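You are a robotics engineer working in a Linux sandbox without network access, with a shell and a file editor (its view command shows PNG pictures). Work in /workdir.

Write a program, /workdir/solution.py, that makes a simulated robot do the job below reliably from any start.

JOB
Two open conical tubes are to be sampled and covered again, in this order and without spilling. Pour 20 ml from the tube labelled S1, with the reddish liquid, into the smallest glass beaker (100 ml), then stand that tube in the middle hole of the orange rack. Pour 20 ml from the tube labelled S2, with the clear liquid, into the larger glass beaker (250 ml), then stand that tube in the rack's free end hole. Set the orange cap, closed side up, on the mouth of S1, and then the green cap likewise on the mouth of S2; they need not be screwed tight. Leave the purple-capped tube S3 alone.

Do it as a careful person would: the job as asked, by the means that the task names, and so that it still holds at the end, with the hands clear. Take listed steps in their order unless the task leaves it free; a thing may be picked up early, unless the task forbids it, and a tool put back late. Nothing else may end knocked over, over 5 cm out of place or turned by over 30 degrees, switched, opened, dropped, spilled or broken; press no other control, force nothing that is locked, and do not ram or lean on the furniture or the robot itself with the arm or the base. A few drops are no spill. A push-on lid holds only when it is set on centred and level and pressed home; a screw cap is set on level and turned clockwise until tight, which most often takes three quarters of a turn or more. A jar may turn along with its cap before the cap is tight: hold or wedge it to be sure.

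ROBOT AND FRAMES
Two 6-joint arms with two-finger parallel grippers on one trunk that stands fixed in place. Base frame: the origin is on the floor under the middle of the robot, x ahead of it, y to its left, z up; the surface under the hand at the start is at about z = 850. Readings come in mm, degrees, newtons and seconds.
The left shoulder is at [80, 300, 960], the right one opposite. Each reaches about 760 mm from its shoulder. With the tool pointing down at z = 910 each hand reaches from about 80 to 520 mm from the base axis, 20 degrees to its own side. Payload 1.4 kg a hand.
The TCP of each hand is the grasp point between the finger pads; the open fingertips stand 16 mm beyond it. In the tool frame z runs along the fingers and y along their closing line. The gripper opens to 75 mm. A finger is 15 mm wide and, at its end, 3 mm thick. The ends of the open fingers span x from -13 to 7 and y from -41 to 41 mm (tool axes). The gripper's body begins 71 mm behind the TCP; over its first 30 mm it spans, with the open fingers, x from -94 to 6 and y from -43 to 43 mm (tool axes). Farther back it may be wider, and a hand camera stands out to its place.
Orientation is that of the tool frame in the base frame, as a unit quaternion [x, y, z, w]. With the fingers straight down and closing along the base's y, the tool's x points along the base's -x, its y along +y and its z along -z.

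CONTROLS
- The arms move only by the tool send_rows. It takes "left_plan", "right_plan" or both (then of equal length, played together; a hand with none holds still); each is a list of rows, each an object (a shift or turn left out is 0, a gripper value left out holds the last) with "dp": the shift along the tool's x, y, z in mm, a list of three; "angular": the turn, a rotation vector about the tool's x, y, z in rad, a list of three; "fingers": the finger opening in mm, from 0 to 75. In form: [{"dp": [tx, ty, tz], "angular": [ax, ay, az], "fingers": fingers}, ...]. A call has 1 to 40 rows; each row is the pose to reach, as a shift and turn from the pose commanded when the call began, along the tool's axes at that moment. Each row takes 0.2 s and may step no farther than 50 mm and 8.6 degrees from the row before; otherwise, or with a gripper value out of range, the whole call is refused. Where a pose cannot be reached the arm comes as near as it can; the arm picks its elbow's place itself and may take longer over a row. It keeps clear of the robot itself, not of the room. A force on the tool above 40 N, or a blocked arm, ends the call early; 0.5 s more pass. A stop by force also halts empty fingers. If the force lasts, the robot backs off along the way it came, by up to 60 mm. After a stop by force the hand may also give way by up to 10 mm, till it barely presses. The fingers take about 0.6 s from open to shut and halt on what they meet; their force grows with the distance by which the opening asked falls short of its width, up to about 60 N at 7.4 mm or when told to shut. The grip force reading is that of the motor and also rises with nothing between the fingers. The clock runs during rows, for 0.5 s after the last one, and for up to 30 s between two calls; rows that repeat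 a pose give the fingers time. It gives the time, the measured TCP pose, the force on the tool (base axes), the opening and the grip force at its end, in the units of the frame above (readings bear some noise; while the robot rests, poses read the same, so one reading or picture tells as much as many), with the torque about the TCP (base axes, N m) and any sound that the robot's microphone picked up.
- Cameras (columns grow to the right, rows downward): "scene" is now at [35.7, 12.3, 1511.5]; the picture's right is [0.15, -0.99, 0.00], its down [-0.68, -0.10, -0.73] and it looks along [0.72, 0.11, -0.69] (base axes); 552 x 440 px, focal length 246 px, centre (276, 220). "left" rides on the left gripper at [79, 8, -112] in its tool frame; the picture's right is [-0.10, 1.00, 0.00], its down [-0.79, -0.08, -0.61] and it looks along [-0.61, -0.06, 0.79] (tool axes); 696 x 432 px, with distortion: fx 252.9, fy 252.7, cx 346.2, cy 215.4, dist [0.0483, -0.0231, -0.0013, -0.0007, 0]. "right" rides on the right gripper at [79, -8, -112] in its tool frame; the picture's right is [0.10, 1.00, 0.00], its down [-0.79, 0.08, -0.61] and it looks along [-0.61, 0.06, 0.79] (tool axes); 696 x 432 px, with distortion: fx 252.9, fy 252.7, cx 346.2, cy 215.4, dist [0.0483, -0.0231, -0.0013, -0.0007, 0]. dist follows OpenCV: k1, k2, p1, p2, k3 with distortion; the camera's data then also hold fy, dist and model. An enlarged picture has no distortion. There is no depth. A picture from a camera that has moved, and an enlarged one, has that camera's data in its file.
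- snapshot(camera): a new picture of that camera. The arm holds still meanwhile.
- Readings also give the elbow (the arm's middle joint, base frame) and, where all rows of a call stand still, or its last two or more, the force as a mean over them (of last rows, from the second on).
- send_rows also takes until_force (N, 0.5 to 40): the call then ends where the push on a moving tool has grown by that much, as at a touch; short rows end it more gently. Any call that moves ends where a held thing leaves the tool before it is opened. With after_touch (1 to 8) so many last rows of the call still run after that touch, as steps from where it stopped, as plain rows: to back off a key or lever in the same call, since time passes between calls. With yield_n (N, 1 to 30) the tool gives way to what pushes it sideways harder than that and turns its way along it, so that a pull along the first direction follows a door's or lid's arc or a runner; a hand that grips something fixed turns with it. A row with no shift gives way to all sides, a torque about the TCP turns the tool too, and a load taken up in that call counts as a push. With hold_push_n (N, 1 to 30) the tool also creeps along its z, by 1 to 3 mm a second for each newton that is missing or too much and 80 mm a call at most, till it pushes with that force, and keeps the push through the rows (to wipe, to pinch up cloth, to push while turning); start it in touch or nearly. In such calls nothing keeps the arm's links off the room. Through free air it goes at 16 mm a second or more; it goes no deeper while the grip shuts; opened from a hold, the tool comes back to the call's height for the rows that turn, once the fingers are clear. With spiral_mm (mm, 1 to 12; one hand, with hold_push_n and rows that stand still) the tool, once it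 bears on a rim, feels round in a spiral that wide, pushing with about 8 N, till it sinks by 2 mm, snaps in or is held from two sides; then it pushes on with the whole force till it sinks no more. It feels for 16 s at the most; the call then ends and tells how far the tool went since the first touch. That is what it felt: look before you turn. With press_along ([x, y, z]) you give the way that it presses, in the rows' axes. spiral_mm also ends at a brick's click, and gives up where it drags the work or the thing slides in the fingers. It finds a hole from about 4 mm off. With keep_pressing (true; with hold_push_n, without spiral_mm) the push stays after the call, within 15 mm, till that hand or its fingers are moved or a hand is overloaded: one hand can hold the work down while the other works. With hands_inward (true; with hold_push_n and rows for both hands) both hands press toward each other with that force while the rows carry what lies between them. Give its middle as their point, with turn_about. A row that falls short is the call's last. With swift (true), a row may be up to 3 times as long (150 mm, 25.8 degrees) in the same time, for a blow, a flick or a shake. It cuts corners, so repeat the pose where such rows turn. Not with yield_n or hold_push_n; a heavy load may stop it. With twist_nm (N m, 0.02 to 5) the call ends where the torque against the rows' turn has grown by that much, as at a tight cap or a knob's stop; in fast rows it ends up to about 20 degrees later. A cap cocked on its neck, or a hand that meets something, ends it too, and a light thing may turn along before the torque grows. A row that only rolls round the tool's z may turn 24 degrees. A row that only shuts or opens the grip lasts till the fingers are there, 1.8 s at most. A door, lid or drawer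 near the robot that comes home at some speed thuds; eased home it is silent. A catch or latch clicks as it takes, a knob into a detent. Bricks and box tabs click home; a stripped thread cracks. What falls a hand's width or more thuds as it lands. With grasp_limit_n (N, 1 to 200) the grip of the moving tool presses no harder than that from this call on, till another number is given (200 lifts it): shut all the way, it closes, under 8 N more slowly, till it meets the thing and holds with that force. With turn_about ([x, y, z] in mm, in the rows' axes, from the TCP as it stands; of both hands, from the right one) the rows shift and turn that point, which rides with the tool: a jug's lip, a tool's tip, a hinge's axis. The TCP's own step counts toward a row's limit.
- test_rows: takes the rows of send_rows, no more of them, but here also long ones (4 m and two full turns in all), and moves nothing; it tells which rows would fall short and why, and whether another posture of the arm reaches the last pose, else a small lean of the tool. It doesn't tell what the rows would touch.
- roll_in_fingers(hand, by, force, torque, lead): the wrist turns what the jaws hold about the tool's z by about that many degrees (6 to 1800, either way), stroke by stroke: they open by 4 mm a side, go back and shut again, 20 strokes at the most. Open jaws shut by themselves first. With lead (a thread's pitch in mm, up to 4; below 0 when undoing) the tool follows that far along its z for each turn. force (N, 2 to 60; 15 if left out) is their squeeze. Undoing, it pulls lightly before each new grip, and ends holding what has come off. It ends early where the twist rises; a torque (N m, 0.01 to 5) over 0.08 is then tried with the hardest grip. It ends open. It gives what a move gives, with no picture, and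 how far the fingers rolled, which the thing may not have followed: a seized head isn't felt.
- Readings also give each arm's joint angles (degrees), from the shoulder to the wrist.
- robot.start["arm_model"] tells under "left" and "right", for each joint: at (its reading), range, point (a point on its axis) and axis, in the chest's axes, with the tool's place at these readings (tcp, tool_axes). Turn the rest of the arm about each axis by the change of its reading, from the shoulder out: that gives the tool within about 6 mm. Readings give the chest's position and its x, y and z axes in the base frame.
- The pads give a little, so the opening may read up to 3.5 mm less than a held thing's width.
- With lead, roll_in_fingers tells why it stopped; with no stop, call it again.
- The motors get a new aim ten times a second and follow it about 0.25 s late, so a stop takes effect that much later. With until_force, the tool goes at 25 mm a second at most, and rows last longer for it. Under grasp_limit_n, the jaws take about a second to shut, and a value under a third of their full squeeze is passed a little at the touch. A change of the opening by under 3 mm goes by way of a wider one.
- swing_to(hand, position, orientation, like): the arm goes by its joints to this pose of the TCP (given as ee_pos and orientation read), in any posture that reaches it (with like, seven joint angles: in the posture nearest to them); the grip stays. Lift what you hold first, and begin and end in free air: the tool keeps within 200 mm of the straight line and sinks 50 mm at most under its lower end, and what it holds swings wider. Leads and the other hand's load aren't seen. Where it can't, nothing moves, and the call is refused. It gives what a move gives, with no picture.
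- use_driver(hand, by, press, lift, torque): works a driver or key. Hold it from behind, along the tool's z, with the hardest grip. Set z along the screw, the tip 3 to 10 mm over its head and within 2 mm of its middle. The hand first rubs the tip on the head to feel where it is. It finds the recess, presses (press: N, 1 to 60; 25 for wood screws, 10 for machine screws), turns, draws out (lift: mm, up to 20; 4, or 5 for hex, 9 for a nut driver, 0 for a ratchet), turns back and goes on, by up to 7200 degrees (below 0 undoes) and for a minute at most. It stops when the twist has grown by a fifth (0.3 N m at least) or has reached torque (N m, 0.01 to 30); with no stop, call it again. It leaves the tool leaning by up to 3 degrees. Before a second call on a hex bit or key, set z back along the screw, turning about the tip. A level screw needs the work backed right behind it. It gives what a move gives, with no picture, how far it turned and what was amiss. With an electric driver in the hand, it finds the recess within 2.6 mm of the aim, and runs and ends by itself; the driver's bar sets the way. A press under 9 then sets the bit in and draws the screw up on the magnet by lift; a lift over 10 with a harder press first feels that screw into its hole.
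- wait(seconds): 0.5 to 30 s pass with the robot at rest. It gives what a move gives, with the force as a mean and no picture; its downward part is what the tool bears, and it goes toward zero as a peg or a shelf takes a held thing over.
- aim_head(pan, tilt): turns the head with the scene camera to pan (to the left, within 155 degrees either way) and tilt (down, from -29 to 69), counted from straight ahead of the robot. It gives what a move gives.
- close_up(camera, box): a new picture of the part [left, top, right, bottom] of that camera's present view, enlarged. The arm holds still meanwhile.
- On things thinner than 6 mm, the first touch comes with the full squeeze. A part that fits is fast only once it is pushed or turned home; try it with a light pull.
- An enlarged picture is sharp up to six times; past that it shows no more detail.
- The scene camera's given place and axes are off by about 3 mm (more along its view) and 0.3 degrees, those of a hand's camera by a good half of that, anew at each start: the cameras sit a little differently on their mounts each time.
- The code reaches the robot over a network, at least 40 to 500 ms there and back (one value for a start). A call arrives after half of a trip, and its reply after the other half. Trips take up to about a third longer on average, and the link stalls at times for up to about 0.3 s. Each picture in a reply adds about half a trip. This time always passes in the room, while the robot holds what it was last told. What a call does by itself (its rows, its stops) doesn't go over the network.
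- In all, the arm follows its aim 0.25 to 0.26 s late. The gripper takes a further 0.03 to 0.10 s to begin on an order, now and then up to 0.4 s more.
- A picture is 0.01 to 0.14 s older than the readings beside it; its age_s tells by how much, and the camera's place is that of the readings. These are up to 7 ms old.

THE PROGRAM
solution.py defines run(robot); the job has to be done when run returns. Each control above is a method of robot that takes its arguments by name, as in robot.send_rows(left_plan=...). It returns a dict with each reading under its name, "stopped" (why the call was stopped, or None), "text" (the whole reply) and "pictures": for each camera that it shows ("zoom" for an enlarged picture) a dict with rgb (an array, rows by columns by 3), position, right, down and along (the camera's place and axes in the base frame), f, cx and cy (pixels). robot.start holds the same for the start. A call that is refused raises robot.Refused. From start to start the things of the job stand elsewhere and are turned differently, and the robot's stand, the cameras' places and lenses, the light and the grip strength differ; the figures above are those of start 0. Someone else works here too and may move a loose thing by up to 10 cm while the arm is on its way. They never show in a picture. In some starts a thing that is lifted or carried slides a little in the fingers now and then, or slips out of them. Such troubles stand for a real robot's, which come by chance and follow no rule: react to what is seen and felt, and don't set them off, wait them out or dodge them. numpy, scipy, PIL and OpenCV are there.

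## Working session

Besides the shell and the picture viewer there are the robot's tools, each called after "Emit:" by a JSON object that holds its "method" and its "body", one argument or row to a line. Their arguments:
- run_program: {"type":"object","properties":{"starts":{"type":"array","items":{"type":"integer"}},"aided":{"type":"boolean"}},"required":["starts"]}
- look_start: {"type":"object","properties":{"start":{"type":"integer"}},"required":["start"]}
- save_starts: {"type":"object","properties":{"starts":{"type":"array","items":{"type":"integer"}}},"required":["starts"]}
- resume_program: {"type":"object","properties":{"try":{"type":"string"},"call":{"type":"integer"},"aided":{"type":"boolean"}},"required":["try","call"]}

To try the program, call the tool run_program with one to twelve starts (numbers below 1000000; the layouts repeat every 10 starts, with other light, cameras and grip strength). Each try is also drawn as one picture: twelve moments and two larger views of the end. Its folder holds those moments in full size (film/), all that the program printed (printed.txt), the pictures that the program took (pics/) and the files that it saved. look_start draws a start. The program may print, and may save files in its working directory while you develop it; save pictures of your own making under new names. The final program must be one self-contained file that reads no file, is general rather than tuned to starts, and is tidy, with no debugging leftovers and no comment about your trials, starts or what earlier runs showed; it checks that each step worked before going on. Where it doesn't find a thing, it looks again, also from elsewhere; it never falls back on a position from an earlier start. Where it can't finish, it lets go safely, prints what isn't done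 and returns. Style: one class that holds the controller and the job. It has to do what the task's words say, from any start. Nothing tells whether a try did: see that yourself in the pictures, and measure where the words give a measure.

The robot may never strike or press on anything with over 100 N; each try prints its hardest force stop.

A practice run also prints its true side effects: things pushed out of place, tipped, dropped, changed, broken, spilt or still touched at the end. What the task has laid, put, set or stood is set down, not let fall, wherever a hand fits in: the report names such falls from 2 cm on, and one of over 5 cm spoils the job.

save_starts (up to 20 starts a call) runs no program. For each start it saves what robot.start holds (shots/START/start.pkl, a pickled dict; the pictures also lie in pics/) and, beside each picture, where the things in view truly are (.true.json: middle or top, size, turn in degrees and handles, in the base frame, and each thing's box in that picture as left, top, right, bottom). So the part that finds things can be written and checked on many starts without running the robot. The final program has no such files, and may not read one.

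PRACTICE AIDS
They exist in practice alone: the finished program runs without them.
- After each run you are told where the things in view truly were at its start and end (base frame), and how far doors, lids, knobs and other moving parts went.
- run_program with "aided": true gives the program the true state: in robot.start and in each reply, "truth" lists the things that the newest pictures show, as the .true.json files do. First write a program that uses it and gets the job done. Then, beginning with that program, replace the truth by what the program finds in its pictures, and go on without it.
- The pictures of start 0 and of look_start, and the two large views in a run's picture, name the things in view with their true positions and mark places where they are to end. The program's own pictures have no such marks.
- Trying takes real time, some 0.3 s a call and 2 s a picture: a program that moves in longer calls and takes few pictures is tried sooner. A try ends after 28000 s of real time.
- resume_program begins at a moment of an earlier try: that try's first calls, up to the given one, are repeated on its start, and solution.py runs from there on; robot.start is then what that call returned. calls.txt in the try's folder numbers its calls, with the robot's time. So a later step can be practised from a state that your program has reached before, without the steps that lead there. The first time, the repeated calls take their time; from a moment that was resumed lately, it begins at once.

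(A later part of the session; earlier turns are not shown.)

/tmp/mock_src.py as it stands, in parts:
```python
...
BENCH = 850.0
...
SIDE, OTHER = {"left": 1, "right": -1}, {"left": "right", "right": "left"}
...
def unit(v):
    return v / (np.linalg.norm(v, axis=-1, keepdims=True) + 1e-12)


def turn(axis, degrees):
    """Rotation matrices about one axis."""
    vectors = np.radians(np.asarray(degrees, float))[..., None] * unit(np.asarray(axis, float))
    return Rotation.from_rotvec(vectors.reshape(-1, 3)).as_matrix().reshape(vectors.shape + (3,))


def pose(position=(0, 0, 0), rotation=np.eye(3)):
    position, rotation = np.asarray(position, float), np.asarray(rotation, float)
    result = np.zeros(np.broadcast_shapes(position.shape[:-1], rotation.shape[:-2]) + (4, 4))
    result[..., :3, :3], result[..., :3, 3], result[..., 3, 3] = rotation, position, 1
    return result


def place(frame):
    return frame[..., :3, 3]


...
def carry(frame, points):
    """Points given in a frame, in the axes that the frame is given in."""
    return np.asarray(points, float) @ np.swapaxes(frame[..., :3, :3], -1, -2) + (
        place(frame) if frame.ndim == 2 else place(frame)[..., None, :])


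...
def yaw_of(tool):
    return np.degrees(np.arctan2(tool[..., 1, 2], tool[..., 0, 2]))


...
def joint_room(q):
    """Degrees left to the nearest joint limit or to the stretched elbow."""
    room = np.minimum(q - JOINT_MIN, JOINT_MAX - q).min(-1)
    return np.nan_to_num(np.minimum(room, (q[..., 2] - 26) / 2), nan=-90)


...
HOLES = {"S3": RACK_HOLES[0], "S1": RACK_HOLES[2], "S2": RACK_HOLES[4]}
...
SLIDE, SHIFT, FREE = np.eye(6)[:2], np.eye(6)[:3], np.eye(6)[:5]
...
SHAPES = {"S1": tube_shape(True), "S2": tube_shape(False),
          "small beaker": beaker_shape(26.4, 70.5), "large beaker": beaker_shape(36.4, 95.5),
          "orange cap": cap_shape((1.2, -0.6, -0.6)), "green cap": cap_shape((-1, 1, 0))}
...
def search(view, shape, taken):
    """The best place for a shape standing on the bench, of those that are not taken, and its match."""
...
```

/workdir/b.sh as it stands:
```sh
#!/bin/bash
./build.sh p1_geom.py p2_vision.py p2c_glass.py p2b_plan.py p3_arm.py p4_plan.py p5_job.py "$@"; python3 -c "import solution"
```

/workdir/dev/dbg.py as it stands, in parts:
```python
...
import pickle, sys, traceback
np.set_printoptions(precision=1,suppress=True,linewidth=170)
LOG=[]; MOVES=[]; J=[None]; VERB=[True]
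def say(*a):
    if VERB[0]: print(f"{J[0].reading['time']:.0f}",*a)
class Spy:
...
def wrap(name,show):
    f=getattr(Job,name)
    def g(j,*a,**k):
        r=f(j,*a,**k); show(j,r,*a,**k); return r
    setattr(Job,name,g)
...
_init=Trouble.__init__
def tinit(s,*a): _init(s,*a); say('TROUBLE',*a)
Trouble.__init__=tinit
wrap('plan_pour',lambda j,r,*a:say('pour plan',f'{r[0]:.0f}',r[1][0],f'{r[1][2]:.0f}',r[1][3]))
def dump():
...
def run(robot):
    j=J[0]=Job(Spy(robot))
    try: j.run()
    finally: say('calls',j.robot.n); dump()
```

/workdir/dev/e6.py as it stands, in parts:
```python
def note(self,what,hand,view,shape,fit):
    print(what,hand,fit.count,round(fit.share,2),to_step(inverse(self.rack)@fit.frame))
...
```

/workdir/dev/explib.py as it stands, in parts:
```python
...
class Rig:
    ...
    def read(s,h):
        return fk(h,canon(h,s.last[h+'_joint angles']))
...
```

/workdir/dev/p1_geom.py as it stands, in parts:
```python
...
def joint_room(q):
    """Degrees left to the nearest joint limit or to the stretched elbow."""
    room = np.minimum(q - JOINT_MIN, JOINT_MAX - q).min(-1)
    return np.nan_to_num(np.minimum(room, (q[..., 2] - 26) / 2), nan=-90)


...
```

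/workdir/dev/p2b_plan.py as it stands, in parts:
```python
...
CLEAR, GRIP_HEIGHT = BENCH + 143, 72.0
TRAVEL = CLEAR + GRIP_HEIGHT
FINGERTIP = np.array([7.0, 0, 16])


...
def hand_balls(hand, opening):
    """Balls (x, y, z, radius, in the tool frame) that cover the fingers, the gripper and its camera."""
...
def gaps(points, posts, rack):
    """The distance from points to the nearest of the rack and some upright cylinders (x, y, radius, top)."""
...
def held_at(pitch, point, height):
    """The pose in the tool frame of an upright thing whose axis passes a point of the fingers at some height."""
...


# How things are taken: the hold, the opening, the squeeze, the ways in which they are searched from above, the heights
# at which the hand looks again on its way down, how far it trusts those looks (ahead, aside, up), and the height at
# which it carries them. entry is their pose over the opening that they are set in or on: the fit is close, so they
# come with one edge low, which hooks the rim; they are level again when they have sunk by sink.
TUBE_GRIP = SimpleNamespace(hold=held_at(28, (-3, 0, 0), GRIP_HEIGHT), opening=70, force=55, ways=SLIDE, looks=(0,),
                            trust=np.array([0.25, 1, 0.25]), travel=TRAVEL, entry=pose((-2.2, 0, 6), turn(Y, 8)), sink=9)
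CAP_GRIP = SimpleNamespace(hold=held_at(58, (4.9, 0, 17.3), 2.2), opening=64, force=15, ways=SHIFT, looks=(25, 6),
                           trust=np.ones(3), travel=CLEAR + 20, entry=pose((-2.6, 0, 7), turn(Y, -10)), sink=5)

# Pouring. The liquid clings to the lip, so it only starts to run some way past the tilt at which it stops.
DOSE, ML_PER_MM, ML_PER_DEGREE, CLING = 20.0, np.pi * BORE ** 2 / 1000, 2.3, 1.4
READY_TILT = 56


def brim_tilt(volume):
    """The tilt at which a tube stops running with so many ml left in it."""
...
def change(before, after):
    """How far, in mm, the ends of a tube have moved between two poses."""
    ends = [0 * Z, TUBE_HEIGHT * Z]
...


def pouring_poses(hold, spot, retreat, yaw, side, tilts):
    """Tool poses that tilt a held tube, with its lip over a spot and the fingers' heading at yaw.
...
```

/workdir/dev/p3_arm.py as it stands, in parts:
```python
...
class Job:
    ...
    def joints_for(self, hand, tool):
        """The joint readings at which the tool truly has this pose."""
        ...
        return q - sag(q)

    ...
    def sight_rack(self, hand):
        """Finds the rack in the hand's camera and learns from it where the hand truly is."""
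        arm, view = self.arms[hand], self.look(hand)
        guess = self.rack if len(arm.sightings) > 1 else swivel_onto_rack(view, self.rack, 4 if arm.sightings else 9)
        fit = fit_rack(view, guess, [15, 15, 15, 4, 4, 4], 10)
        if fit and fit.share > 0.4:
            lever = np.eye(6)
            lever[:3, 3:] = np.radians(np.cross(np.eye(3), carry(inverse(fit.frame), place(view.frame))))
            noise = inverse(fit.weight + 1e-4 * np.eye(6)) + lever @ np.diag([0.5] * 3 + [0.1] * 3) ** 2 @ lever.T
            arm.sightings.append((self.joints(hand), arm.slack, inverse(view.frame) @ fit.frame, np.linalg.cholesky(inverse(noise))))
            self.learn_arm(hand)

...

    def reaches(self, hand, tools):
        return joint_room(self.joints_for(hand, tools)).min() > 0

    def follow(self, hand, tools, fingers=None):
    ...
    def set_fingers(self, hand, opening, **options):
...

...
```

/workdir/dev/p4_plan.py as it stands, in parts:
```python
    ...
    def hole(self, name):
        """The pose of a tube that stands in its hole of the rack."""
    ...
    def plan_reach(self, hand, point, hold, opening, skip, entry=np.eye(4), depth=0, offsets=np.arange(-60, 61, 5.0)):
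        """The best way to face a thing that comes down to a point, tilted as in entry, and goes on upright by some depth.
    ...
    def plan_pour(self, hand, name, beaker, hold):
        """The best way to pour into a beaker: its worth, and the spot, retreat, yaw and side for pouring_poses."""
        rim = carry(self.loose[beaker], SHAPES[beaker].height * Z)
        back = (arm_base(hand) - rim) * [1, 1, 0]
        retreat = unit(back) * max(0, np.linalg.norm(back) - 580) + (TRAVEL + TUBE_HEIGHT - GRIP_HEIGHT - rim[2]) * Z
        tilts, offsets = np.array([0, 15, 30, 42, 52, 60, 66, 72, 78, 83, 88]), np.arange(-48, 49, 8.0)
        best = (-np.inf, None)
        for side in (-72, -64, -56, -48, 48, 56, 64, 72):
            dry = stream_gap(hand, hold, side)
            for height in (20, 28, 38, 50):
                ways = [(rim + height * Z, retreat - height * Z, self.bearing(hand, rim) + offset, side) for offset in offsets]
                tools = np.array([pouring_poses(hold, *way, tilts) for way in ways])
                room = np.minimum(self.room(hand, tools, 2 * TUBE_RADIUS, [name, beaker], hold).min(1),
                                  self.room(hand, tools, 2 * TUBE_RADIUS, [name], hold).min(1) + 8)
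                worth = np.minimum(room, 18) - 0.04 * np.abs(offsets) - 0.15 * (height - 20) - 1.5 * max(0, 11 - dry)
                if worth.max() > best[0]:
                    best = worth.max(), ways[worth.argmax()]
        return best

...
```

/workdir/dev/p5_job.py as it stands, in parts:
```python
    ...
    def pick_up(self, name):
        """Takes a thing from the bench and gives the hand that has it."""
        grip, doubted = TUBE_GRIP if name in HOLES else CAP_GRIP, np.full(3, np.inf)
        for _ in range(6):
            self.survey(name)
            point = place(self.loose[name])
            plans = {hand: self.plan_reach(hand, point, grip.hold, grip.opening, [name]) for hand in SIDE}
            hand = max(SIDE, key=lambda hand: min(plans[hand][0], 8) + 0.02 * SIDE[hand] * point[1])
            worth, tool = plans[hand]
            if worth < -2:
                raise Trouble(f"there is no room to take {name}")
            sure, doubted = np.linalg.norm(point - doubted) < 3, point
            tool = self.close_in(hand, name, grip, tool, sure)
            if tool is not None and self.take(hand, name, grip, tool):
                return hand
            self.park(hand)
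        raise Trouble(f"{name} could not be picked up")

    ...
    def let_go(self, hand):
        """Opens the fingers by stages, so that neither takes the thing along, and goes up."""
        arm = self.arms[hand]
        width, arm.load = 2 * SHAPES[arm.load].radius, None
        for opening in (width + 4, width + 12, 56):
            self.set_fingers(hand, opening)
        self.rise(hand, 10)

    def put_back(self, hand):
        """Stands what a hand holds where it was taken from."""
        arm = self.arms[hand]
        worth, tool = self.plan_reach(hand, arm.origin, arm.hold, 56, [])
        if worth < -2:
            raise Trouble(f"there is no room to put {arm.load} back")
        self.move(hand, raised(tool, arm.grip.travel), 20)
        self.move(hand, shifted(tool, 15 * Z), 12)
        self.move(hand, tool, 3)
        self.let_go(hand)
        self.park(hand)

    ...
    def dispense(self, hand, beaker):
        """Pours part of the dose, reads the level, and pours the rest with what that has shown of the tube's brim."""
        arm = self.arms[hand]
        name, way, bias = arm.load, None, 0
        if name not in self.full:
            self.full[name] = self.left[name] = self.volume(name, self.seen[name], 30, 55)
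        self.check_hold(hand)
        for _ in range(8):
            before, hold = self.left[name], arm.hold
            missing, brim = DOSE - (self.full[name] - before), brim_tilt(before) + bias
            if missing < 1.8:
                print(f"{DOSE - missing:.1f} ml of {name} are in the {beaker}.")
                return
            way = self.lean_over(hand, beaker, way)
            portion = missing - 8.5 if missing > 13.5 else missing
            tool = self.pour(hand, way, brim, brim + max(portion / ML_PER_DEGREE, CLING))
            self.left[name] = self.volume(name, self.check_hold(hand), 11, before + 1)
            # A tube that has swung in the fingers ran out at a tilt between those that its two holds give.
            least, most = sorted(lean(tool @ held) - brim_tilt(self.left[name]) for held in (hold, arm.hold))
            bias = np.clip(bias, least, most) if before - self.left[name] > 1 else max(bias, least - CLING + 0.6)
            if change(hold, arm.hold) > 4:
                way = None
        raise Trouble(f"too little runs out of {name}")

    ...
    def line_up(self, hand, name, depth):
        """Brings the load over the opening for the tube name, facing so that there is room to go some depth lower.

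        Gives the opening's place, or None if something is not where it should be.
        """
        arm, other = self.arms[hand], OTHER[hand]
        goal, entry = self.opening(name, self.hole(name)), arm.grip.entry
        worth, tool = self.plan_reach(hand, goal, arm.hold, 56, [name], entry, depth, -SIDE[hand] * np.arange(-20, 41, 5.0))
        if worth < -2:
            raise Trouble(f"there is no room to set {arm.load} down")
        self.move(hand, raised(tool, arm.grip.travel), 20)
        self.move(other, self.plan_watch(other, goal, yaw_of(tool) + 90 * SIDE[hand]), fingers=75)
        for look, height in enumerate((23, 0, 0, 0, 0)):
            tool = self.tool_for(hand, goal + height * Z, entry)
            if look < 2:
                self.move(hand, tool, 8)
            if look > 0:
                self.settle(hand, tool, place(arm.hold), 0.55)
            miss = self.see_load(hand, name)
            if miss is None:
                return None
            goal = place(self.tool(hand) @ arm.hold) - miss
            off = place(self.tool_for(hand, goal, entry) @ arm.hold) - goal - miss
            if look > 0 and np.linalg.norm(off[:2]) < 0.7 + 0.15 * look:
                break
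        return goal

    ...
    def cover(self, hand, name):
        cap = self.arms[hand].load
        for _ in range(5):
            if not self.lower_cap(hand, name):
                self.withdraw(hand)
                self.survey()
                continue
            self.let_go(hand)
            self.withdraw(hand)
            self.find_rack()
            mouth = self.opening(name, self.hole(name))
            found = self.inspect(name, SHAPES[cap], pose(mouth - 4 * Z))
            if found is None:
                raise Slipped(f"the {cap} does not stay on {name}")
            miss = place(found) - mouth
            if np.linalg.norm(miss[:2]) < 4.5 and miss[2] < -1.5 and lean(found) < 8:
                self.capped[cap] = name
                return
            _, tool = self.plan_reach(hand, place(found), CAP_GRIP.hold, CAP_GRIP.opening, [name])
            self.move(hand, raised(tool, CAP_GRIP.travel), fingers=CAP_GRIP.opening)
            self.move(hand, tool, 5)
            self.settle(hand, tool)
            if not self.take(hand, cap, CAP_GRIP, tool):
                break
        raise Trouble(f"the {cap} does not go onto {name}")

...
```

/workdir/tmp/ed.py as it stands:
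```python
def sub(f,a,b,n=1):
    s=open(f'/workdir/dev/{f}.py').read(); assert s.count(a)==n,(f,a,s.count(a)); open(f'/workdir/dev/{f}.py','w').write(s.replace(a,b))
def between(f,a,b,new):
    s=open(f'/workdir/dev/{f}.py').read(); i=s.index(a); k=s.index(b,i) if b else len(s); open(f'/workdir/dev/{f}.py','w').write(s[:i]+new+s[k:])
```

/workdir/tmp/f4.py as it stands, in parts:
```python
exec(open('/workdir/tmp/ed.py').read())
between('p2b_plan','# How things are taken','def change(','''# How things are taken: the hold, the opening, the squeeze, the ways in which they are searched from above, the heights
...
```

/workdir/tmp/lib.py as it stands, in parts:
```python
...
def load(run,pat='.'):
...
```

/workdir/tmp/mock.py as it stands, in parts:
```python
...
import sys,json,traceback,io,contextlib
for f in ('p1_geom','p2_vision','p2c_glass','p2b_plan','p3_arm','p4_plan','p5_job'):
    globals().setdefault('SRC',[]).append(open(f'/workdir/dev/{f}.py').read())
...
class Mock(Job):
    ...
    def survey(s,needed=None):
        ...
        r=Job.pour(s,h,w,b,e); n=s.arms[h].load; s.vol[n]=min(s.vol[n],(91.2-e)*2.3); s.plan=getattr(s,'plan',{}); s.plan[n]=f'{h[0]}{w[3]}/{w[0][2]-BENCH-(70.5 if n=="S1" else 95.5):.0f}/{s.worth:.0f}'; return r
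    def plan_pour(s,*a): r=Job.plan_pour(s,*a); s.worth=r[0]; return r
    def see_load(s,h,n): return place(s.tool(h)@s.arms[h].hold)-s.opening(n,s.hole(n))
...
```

```bash
cd /workdir; cat > tmp/v.py <<'EOF'
import re,glob,sys
for d in sorted(glob.glob('/workdir/runs/02[578]_*'))+sorted(glob.glob('/workdir/runs/0[3-9]*'))+sorted(glob.glob('/workdir/runs/029*')):
    out=[]
    for l in open(d+'/printed.txt'):
        if re.search(r'take \w+ S',l): out.append([d[-11:-8]+d[-2:]+l.split()[4]])
        elif not out: continue
        elif m:=re.search(r'LEVEL \[.*?\] ([\d.]+)',l): out[-1].append(f'V{float(m[1])*.5474:.1f}')
        elif m:=re.search(r'reached ([\d.]+)',l): out[-1].append('t'+m[1])
        elif m:=re.search(r'tipped .* (\d+)$',l): out[-1].append('T'+m[1])
        elif m:=re.search(r'HOLD .* ?(-?\d+\.\d*) *\]',l): out[-1].append('s'+re.findall(r'-?\d+\.\d*',l.split(']')[0])[-1])
        elif m:=re.search(r'pour plan .* (\S+) (\S+)$',l): out[-1].append('side'+m[2])
    if d[-11:-8]>='027':
        for o in out: print(*o)
EOF
python3 tmp/v.py; cat > tmp/w.py <<'EOF'
exec(open('/workdir/tmp/lib.py').read())
M=pickle.load(open('/workdir/runs/028_start46/moves.pkl','rb'))
for m in M:
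    if 168<m['call']<180: print(m['call'],m['tag'].split('/')[2:4],m['aims'].min(0).round(),m['aims'].max(0).round(),joint_room(m['aims']).min().round(1))
EOF
python3 tmp/w.py
```

```text
02743S1 V36.3 s-0.4 side-56 T78 t80.7 s-7.6 V22.7 side-56 T85 t84.8 s-9.6 V15.1
02743S2 V41.6 s0.4 side48 T78 t78.2 s-1.2 V29.8 T83 t82.1 s-1.3 V20.5
02745S1 V36.3 s-0.1 side48 T80 t80.5 s-0.5 V25.9 T85 t85.2 s-0.5 V13.8
02745S2 V41.3 s0.2 side48 T78 t78.1 s-0.1 V29.6 T83 t82.2 s-0.5 V20.4 s-0.1
02746S1 V36.2 s-0.6 side-56 T82 t80.7 s-0.7 V23.9 T86 t84.2 s-0.9 V14.9 s0.3
02746S2 V41.3 s-1.6 side48 T76 t78.3 s-10. V35.6 side72 T79 t78.4 s-9.9 V27.8 s-10.5 side48
02747S1 V36.2 s-0.4 side48 side48 T80 t80.8 s-0.9 V26.9 T85 t85.7 s-0.9 V15.4
02747S2 V41.3 s-0.9 side56 T79 t78.4 s-1.2 V28.8 T83 t81.7 s-1.3 V20.7
02846S1 V36.3 s-0.1 side-56 T81 t79.8 s-0.5 V26.6 T85 t83.7 s-0.5 V16.4
02846S2 V41.2 s-1.6 side-48 T76 t77.7 s-4.7 V36.7
02848S1 V36.1 s-0.6 side48 T80 t80.2 s-0.8 V25.6 T84 t84.3 s-0.9 V17.0
02848S2 V41.5 s0. side-48 T78 t78.3 s-0. V30.8 T82 t82.3 s0.2 V23.6 T83 t83.5 s0.2 V19.7
02849S1 V35.7 s0.1 side48 T80 t80.3 s-1.5 V26.5 T85 t84.3 s-0.7 V16.9
02849S2 V41.2 s-0.8 side-56 T78 t77.9 s-1.1 V30.9 T82 t81.7 s-1.5 V22.1
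02850S1 V36.6 s-0.9 side-48 T81 t79.9 s-1.1 V22.2 T84 t82.2 s0.4 V18.3
02850S2 V41.3 s-1.5 side48 T79 t78.1 s-2.7 V27.4 T83 t80.8 s-2.4 V20.1
173 ['lean_over', 'move'] [ -9. -11.  69.  22.  93.   1.] [10. 29. 98. 59. 96.  9.] 21.3
174 ['lean_over', 'tip'] [-10.  30.  37.  28.  92.   5.] [-9. 52. 64. 52. 94. 73.] 5.4
176 ['pour', 'tip'] [-10.  46.  46.  34.  92.  76.] [-9. 49. 56. 43. 93. 93.] 10.0
177 ['pour', 'tip'] [-10.  43.  56.  26.  92.  94.] [-10.  46.  63.  33.  92. 103.] 14.8
```

```bash
cd /workdir && cat > tmp/r2.py <<'EOF'
import sys; sys.argv=sys.argv[:1]
exec(open('/workdir/tmp/mock.py').read().split("if __name__")[0])
for seed,name,b,h in ((46,'S2','large beaker','left'),(43,'S1','small beaker','right'),(40,'S1','small beaker','right'),(47,'S2','large beaker','left')):
    m=Mock(seed,0); m.loose.pop(name); w,way=m.plan_pour(h,name,b,TUBE_GRIP.hold); T=np.arange(0,90,8)
    print(seed,f'{w:.0f}',way[1:])
    for k in (0,40,80):
      for sw in (0,-6):
        hold=TUBE_GRIP.hold@pose((0,0,72))@pose(rotation=turn(Y,sw))@pose((0,0,-72))
        r=way[1]+k*unit(way[1]*[1,1,0])
        print('  ',k,sw,m.joints_for(h,pouring_poses(hold,way[0],r,*way[2:],T))[:,2].round())
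EOF
python3 tmp/r2.py
```

```text
46 15 (array([-28.4,   5.5, 122.5]), np.float64(-10.885527054658738), -56)
   0 0 [78. 71. 66. 62. 60. 60. 61. 64. 67. 71. 76. 82.]
   0 -6 [66. 58. 51. 47. 46. 49. 53. 58. 64. 70. 77. 83.]
   40 0 [90. 84. 78. 74. 70. 66. 65. 65. 67. 71. 76. 82.]
   40 -6 [81. 73. 67. 62. 58. 56. 57. 59. 64. 70. 77. 83.]
   80 0 [100.  94.  89.  83.  77.  72.  68.  66.  67.  71.  76.  82.]
   80 -6 [92. 85. 79. 73. 68. 63. 60. 60. 64. 70. 77. 83.]
43 15 (array([-46.4, -12.6, 147.5]), np.float64(15.23111544534469), -56)
   0 0 [78. 71. 66. 62. 59. 58. 58. 60. 63. 67. 72. 78.]
   0 -6 [66. 58. 51. 47. 45. 46. 49. 53. 59. 66. 72. 79.]
   40 0 [90. 84. 78. 73. 69. 65. 62. 61. 63. 67. 72. 78.]
   40 -6 [81. 73. 67. 62. 57. 54. 53. 55. 59. 66. 72. 79.]
   80 0 [100.  94.  89.  83.  77.  71.  65.  62.  63.  67.  72.  78.]
   80 -6 [92. 85. 79. 73. 67. 61. 57. 56. 59. 66. 72. 79.]
40 15 (array([-44.4, -13.9, 147.5]), np.float64(17.364935000694448), -56)
   0 0 [78. 71. 66. 62. 60. 59. 59. 60. 63. 68. 73. 78.]
   0 -6 [66. 58. 51. 47. 45. 46. 49. 54. 60. 66. 73. 79.]
   40 0 [90. 84. 78. 74. 69. 65. 62. 61. 63. 68. 73. 78.]
   40 -6 [81. 73. 67. 62. 58. 55. 54. 56. 60. 66. 73. 79.]
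   80 0 [100.  95.  89.  83.  77.  71.  66.  63.  63.  68.  73.  78.]
   80 -6 [92. 85. 79. 73. 67. 62. 58. 57. 60. 66. 73. 79.]
47 15 (array([-44.2,  15.6, 122.5]), np.float64(-19.47552464370563), -56)
   0 0 [78. 71. 65. 60. 56. 54. 53. 55. 58. 63. 69. 75.]
   0 -6 [66. 58. 50. 44. 40. 40. 43. 48. 55. 62. 69. 76.]
   40 0 [90. 84. 77. 72. 66. 61. 57. 56. 58. 63. 69. 75.]
   40 -6 [81. 73. 66. 60. 54. 50. 48. 49. 55. 62. 69. 76.]
   80 0 [100.  94.  88.  81.  74.  67.  61.  57.  58.  63.  69.  75.]
   80 -6 [92. 85. 78. 71. 64. 57. 52. 51. 55. 62. 69. 76.]
```

```bash
cd /workdir && cat > tmp/f5.py <<'EOF'
exec(open('/workdir/tmp/ed.py').read())
sub('p4_plan','np.linalg.norm(back) - 580','np.linalg.norm(back) - 520')
sub('p1_geom','(q[..., 2] - 26) / 2','(q[..., 2] - 22) / 4')
sub('p5_job','''            if change(hold, arm.hold) > 4:
                way = None
''','''            if change(hold, arm.hold) > 4 or not self.reaches(hand, pouring_poses(arm.hold, *way, TILTS), 1):
                way = None
''')
sub('p3_arm','''    def reaches(self, hand, tools):
        return joint_room(self.joints_for(hand, tools)).min() > 0
''','''    def reaches(self, hand, tools, margin=0):
        return joint_room(self.joints_for(hand, tools)).min() > margin
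''')
sub('p2b_plan','READY_TILT = 56\n','READY_TILT, TILTS = 56, (0, 15, 30, 42, 52, 60, 66, 72, 78, 83, 88)\n')
sub('p4_plan','''        tilts, offsets = np.array([0, 15, 30, 42, 52, 60, 66, 72, 78, 83, 88]), np.arange(-48, 49, 8.0)
        best = (-np.inf, None)
''','''        offsets, best = np.arange(-48, 49, 8.0), (-np.inf, None)
''')
sub('p4_plan','pouring_poses(hold, *way, tilts)','pouring_poses(hold, *way, TILTS)')
EOF
python3 tmp/f5.py; ./b.sh dbg.py; (python3 tmp/mock.py 0 40 0 q | tail -8) & (python3 tmp/mock.py 60 100 12 q | tail -12 > tmp/o2.txt); wait; cat tmp/o2.txt
```

```text
bad 0
60 small beaker to [751.6 -79.5] ('Stopped: there is no room to pour into the small beaker. ', ['dispense:1158', 'lean_over:1115']) {}
66 S2 to [599.5 147.3] ('Stopped: there is no room to take S2. ', ['pick_up:997']) r-56/38/15 {}
73 orange cap to [490.7  90.2] ok r-56/38/15 l-56/38/15 {'things': '0 pick_up/take/set_fingers'}
75 S2 to [719.7 116.3] ('Stopped: there is no room to take S2. ', ['pick_up:997']) r-56/38/15 {}
89 S2 to [631.1 115.1] ('Stopped: there is no room to take S2. ', ['pick_up:997']) r48/38/15 {}
bad 4
```

```bash
cd /workdir && cat > tmp/r3.py <<'EOF'
import sys; sys.argv=sys.argv[:1]
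exec(open('/workdir/tmp/mock.py').read().split("if __name__")[0])
import collections
cnt=collections.Counter()
for seed in range(0,600):
    m=Mock(seed,12); name=m.note.split(' to ')[0]
    if not name or 'beaker' in name: continue
    m.loose=dict(m.W)
    if name!='S1': m.loose.pop('S1'); m.racked.add('S1')
    if 'cap' in name: m.loose.pop('S2'); m.racked.add('S2')
    if name=='green cap': m.loose.pop('orange cap')
    g=TUBE_GRIP if name in HOLES else CAP_GRIP; p=place(m.W[name]); cnt[name]+=1
    f=lambda hold,o,offs=np.arange(-60,61,5.):max(m.plan_reach(h,p,hold,o,[name],offsets=offs)[0] for h in SIDE)
    w=f(g.hold,g.opening)
    if w<-2:
        alt=[held_at(a,(-3,0,0),GRIP_HEIGHT) for a in (20,36,44)] if name in HOLES else [held_at(a,(4.9,0,17.3),2.2) for a in (50,66,74)]
        print(seed,m.note,f'{w:.0f} narrow {f(g.hold,g.opening-18):.0f} wide yaw {f(g.hold,g.opening-18,np.arange(-90,91,5.)):.0f} pitch',*[f'{f(a,g.opening-18):.0f}' for a in alt])
print(cnt)
EOF
python3 tmp/r3.py
```

```text
57 orange cap to [492.8 129.2] -2 narrow -2 wide yaw -2 pitch 1 6 -100
66 S2 to [599.5 147.3] -3 narrow 0 wide yaw 0 pitch 6 0 6
75 S2 to [719.7 116.3] -100 narrow -100 wide yaw -100 pitch 14 -100 -100
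89 S2 to [631.1 115.1] -13 narrow -6 wide yaw -6 pitch -4 -11 -100
129 S2 to [711.  100.1] -100 narrow -100 wide yaw -100 pitch 7 -100 -100
178 S1 to [ 691.6 -103.2] -100 narrow -100 wide yaw -100 pitch 22 -100 -100
211 S1 to [523.7 -69.9] -6 narrow 2 wide yaw 2 pitch 2 2 7
215 S2 to [733.1 147.8] -100 narrow -100 wide yaw -100 pitch -100 -100 -100
219 orange cap to [497.9  88.3] -8 narrow -8 wide yaw -8 pitch -14 -1 -100
239 S2 to [678.5 121.1] -3 narrow 6 wide yaw 6 pitch 18 -100 -100
250 orange cap to [479.6  89.6] -5 narrow -4 wide yaw -4 pitch 8 3 -100
349 S2 to [652.8 104. ] -13 narrow -8 wide yaw -8 pitch -3 -100 -100
388 S2 to [558.8 131.5] -4 narrow -3 wide yaw -3 pitch -3 -7 -9
393 S2 to [611.8  80.3] -12 narrow -6 wide yaw -6 pitch -3 -9 -100
401 S2 to [708.2 190.7] -100 narrow -100 wide yaw -100 pitch 22 -100 -100
411 S2 to [708.1 156.7] -100 narrow -100 wide yaw -100 pitch 22 -100 -100
451 S2 to [696.7 113.3] -100 narrow -100 wide yaw -100 pitch 22 -100 -100
475 S2 to [718.9 207.3] -100 narrow -100 wide yaw -100 pitch 22 -100 -100
505 S2 to [741.4 161.9] -100 narrow -100 wide yaw -100 pitch -100 -100 -100
517 orange cap to [464.2 139.5] -11 narrow -10 wide yaw -6 pitch 4 -3 -7
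541 S1 to [491.9 -73.5] -7 narrow -1 wide yaw -1 pitch -2 -8 -6
573 orange cap to [477.2  90.7] -6 narrow -4 wide yaw -4 pitch 9 1 -100
Counter({'orange cap': 111, 'S1': 102, 'green cap': 99, 'S2': 95})
```

```bash
cd /workdir && grep -n "TUBE_GRIP\|CAP_GRIP" dev/p*.py | cut -c1-150
```

```text
dev/p2b_plan.py:65:TUBE_GRIP = SimpleNamespace(hold=held_at(28, (-3, 0, 0), GRIP_HEIGHT), opening=70, force=55, ways=SLIDE, looks=(0,),
dev/p2b_plan.py:67:CAP_GRIP = SimpleNamespace(hold=held_at(58, (4.9, 0, 17.3), 2.2), opening=64, force=15, ways=SHIFT, looks=(25, 6),
dev/p3_arm.py:31:                               grip=TUBE_GRIP)
dev/p5_job.py:6:        grip, doubted = TUBE_GRIP if name in HOLES else CAP_GRIP, np.full(3, np.inf)
dev/p5_job.py:89:        if change(TUBE_GRIP.hold, self.arms[hand].hold) > mm:
dev/p5_job.py:340:            _, tool = self.plan_reach(hand, place(found), CAP_GRIP.hold, CAP_GRIP.opening, [name])
dev/p5_job.py:341:            self.move(hand, raised(tool, CAP_GRIP.travel), fingers=CAP_GRIP.opening)
dev/p5_job.py:344:            if not self.take(hand, cap, CAP_GRIP, tool):
```

```bash
cd /workdir && cat > tmp/f6.py <<'EOF'
exec(open('/workdir/tmp/ed.py').read())
between('p2b_plan','# How things are taken','# Pouring. The','''# How things are taken: the hold, the opening, the squeeze, the ways in which they are searched from above, the heights
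# at which the hand looks again on its way down, how far it trusts those looks (ahead, aside, up), and the height at
# which it carries them. entry is their pose over the opening that they are set in or on: the fit is close, so they
# come with one edge low, which hooks the rim; they are level again when they have sunk by sink.
# The first grip of each list is the usual one. The others serve where a thing is far off or hemmed in.
TUBE_GRIPS = [SimpleNamespace(hold=held_at(pitch, (-3, 0, 0), GRIP_HEIGHT), opening=opening, force=55, ways=SLIDE,
                              looks=(0,), trust=np.array([0.25, 1, 0.25]), travel=TRAVEL,
                              entry=pose((-2.2, 0, 6), turn(Y, 8)), sink=9)
              for pitch, opening in ((28, 70), (28, 50), (20, 50))]
CAP_GRIPS = [SimpleNamespace(hold=held_at(pitch, (4.9, 0, 17.3), 2.2), opening=opening, force=15, ways=SHIFT,
                             looks=(25, 6), trust=np.ones(3), travel=CLEAR + 20,
                             entry=pose((-2.6, 0, 7), turn(Y, -10)), sink=5)
             for pitch, opening in ((58, 64), (66, 50), (50, 50))]

''')
sub('p3_arm','grip=TUBE_GRIP)','grip=TUBE_GRIPS[0])')
between('p5_job','        grip, doubted = TUBE_GRIP','            if worth < -2:','''        doubted = np.full(3, np.inf)
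        for _ in range(6):
            self.survey(name)
            point = place(self.loose[name])
            worth, hand, grip, tool = self.plan_pick(name, point)
''')
sub('p4_plan','    def plan_pour','''    def plan_pick(self, name, point):
        """The best way to take a thing at a point: its worth, the hand, the grip and the tool's pose."""
        plans = []
        for rank, grip in enumerate(TUBE_GRIPS if name in HOLES else CAP_GRIPS):
            for hand in SIDE:
                worth, tool = self.plan_reach(hand, point, grip.hold, grip.opening, [name])
                plans.append((min(worth, 6) + 0.02 * SIDE[hand] * point[1] - 3 * rank, worth, hand, grip, tool))
        return max(plans, key=lambda plan: plan[0])[1:]

    def plan_pour''')
sub('p5_job','change(TUBE_GRIP.hold, self.arms[hand].hold) > mm','change(self.arms[hand].grip.hold, self.arms[hand].hold) > mm')
sub('p5_job','        cap = self.arms[hand].load\n','        cap, grip = self.arms[hand].load, self.arms[hand].grip\n')
s=open('/workdir/dev/p5_job.py').read().replace('CAP_GRIP','grip'); open('/workdir/dev/p5_job.py','w').write(s)
sub('p3_arm','if fit and fit.share > 0.4:\n                ends','if fit and fit.share > (0.4 if known is None else 0.56):\n                ends')
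sub('dbg',"LOG=[];","TUBE_GRIP,CAP_GRIP=TUBE_GRIPS[0],CAP_GRIPS[0]; OUT=open('log.txt','w',buffering=1)\nLOG=[];")
sub('dbg',"""print(f"{J[0].reading['time']:.0f}",*a)""","""print(f"{J[0].reading['time']:.0f}",*a,file=OUT)""")
sub('dbg',"say('TROUBLE',*a)","say('TROUBLE',*a); print('TROUBLE',*a)")
sub('dbg',"wrap('plan_pour'","wrap('plan_pick',lambda j,r,n,p:say('pick plan',n,p,f'{r[0]:.0f}',r[1],r[2].opening))\nwrap('plan_pour'")
EOF
python3 tmp/f6.py; echo "TUBE_GRIP,CAP_GRIP=TUBE_GRIPS[0],CAP_GRIPS[0]" > tmp/_l; sed -i '2r tmp/_l' tmp/lib.py; sed -i "s/^np.set_printoptions/TUBE_GRIP,CAP_GRIP=TUBE_GRIPS[0],CAP_GRIPS[0]\nnp.set_printoptions/" tmp/mock.py; sed -i "s/for l in open(d+'\/printed.txt')/for l in open((glob.glob(d+'\/log.txt')+[d+'\/printed.txt'])[0])/" tmp/v.py
cat > tmp/r4.py <<'EOF'
import sys; A=sys.argv[1:]; sys.argv=sys.argv[:1]
exec(open('/workdir/tmp/mock.py').read().split("if __name__")[0])
for seed in map(int,A):
    m=Mock(seed,12); out=io.StringIO()
    with contextlib.redirect_stdout(out): m.run()
    t=out.getvalue().split('\n')[-2].split('Not done')[0]
    print(seed,m.note,t[:50],*getattr(m,'plan',{}).values(),{k:f'{g:.0f} {tag}' for k,(g,tag) in m.gaps.items() if g<{'arms':25,'jump':3}.get(k,6)})
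EOF
(python3 tmp/r4.py 57 66 75 129 178 211 219 239 1 2 3 > tmp/o1.txt) & python3 tmp/r4.py 250 401 411 451 475 517 541 573 4 5 6 > tmp/o2.txt; wait; cat tmp/o1.txt tmp/o2.txt; ./b.sh dbg.py; rm -f log.txt
```

```text
57 orange cap to [492.8 129.2] Both tubes are sampled, in the rack and covered. r-56/38/15 l-56/38/15 {'things': '4 stand_in_rack/let_go/let_go/set_fingers'}
66 S2 to [599.5 147.3] Both tubes are sampled, in the rack and covered. r-56/38/15 l-72/38/15 {'things': '1 stand_in_rack/let_go/let_go/set_fingers'}
75 S2 to [719.7 116.3] Both tubes are sampled, in the rack and covered. r-56/38/15 l-64/38/15 {'things': '1 stand_in_rack/let_go/let_go/set_fingers'}
129 S2 to [711.  100.1] Stopped: there is no room to take S2.  r56/38/15 {'things': '5 stand_in_rack/let_go/let_go/set_fingers'}
178 S1 to [ 691.6 -103.2] Both tubes are sampled, in the rack and covered. r48/38/15 l56/38/15 {'things': '1 stand_in_rack/let_go/let_go/set_fingers'}
211 S1 to [523.7 -69.9] Both tubes are sampled, in the rack and covered. r48/38/15 l-56/38/15 {'things': '4 stand_in_rack/let_go/let_go/set_fingers'}
219 orange cap to [497.9  88.3] Both tubes are sampled, in the rack and covered. r48/38/15 l-56/38/15 {'jump': '2 pick_up/close_in', 'things': '-1 pick_up/close_in'}
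239 S2 to [678.5 121.1] Both tubes are sampled, in the rack and covered. r48/38/15 l-72/38/15 {'things': '4 stand_in_rack/let_go/let_go/set_fingers'}
1 small beaker to [ 634.3 -100.9] Both tubes are sampled, in the rack and covered. r48/38/15 l-56/38/15 {'things': '4 stand_in_rack/let_go/let_go/set_fingers'}
2 green cap to [403.3 284.8] Both tubes are sampled, in the rack and covered. r-56/38/15 l-56/38/15 {'things': '5 stand_in_rack/let_go/let_go/set_fingers'}
3 orange cap to [420.3 107.5] Both tubes are sampled, in the rack and covered. r-56/38/15 l-56/38/15 {}
250 orange cap to [479.6  89.6] Both tubes are sampled, in the rack and covered. r48/28/15 l-64/38/15 {}
401 S2 to [708.2 190.7] Both tubes are sampled, in the rack and covered. r48/38/15 l-56/38/15 {'things': '4 stand_in_rack/let_go/let_go/set_fingers'}
411 S2 to [708.1 156.7] Stopped: there is no room to take S2.  r56/38/15 {'things': '4 stand_in_rack/let_go/let_go/set_fingers'}
451 S2 to [696.7 113.3] Both tubes are sampled, in the rack and covered. r48/38/15 l-72/38/15 {'things': '4 stand_in_rack/let_go/let_go/set_fingers'}
475 S2 to [718.9 207.3] Both tubes are sampled, in the rack and covered. r-56/38/15 l-64/38/15 {'things': '1 stand_in_rack/let_go/let_go/set_fingers'}
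517 orange cap to [464.2 139.5] Both tubes are sampled, in the rack and covered. r-56/38/15 l-56/38/15 {'things': '4 stand_in_rack/let_go/let_go/set_fingers'}
541 S1 to [491.9 -73.5] Both tubes are sampled, in the rack and covered. l56/38/14 l-56/38/15 {'things': '2 pick_up/close_in'}
573 orange cap to [477.2  90.7] Both tubes are sampled, in the rack and covered. r-56/38/15 l-56/38/14 {}
4 orange cap to [476.8 167.2] Both tubes are sampled, in the rack and covered. r48/38/15 l-56/38/15 {'things': '5 stand_in_rack/let_go/let_go/set_fingers'}
5 orange cap to [412.1 273.2] Both tubes are sampled, in the rack and covered. r-56/38/15 l-56/38/15 {'things': '1 stand_in_rack/let_go/let_go/set_fingers'}
6 small beaker to [596.6 -64.2] Both tubes are sampled, in the rack and covered. r-48/38/15 l-56/38/15 {'things': '1 stand_in_rack/let_go/let_go/set_fingers'}
```

```bash
cd /workdir && cat > tmp/r5.py <<'EOF'
import sys; A=sys.argv[1:]; sys.argv=sys.argv[:1]
exec(open('/workdir/tmp/mock.py').read().split("if __name__")[0])
def let_go(s,h):
    a=s.arms[h]; n=a.load; T=s.tool(h); b=hand_balls(h,56); P=carry(T,b[:,:3])
    g={k:(gaps(P,[(*place(s.hole(k))[:2],17.5,BENCH+122)],pose((0,0,-999)))-b[:,3]) for k in s.racked if k!=n}
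    print(n,h,f'yaw {yaw_of(T):.0f}',{k:(round(float(v.min())),b[v.argmin()]) for k,v in g.items() if v.min()<25},'rack',(gaps(P,[],s.rack)-b[:,3]).min().round(1),file=sys.stderr)
    s.W[n]=pose(place(T@a.hold)); Job.let_go(s,h)
Mock.let_go=let_go
for seed in map(int,A):
    m=Mock(seed,0)
    with contextlib.redirect_stdout(io.StringIO()): m.run()
EOF
python3 tmp/r5.py 5 3
```

```text
S1 right yaw 23 {'S3': (1, array([-25.2, -43.6, -50. ,  14. ]))} rack 3.6
S2 left yaw -24 {} rack 3.7
orange cap left yaw -34 {'S1': (10, array([ 5. , 30.1, 13. ,  3. ]))} rack 59.7
green cap left yaw -24 {'S2': (9, array([ 5. , 30.1, 13. ,  3. ]))} rack 59.8
S1 right yaw 14 {'S3': (7, array([-34.8, -43.6, -50. ,  14. ]))} rack 3.7
S2 left yaw -36 {} rack 3.7
orange cap left yaw -43 {'S1': (9, array([ 5. , 30.1, 13. ,  3. ]))} rack 59.7
green cap left yaw -36 {'S2': (9, array([ 5. , 30.1, 13. ,  3. ]))} rack 59.8
```

```bash
cd /workdir && cat > tmp/f7.py <<'EOF'
exec(open('/workdir/tmp/ed.py').read())
sub('p5_job','''        for opening in (width + 4, width + 12, 56):
            self.set_fingers(hand, opening)
''','''        for more in (4, 10, RELEASE):
            self.set_fingers(hand, width + more)
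''')
sub('p5_job','self.plan_reach(hand, arm.origin, arm.hold, 56, [])','self.plan_reach(hand, arm.origin, arm.hold, 2 * SHAPES[arm.load].radius + RELEASE, [])')
sub('p5_job','''        worth, tool = self.plan_reach(hand, goal, arm.hold, 56, [name], entry, depth, -SIDE[hand] * np.arange(-20, 41, 5.0))
''','''        worth, tool = self.plan_reach(hand, goal, arm.hold, 2 * SHAPES[arm.load].radius + RELEASE, [name],
                                      entry, depth, -SIDE[hand] * np.arange(-25, 41, 5.0))
''')
sub('p2b_plan','FINGERTIP = np.array([7.0, 0, 16])\n','FINGERTIP, RELEASE = np.array([7.0, 0, 16]), 18.0\n')
EOF
python3 tmp/f7.py; ./b.sh dbg.py; rm -f log.txt
```

```text
(no output)
```

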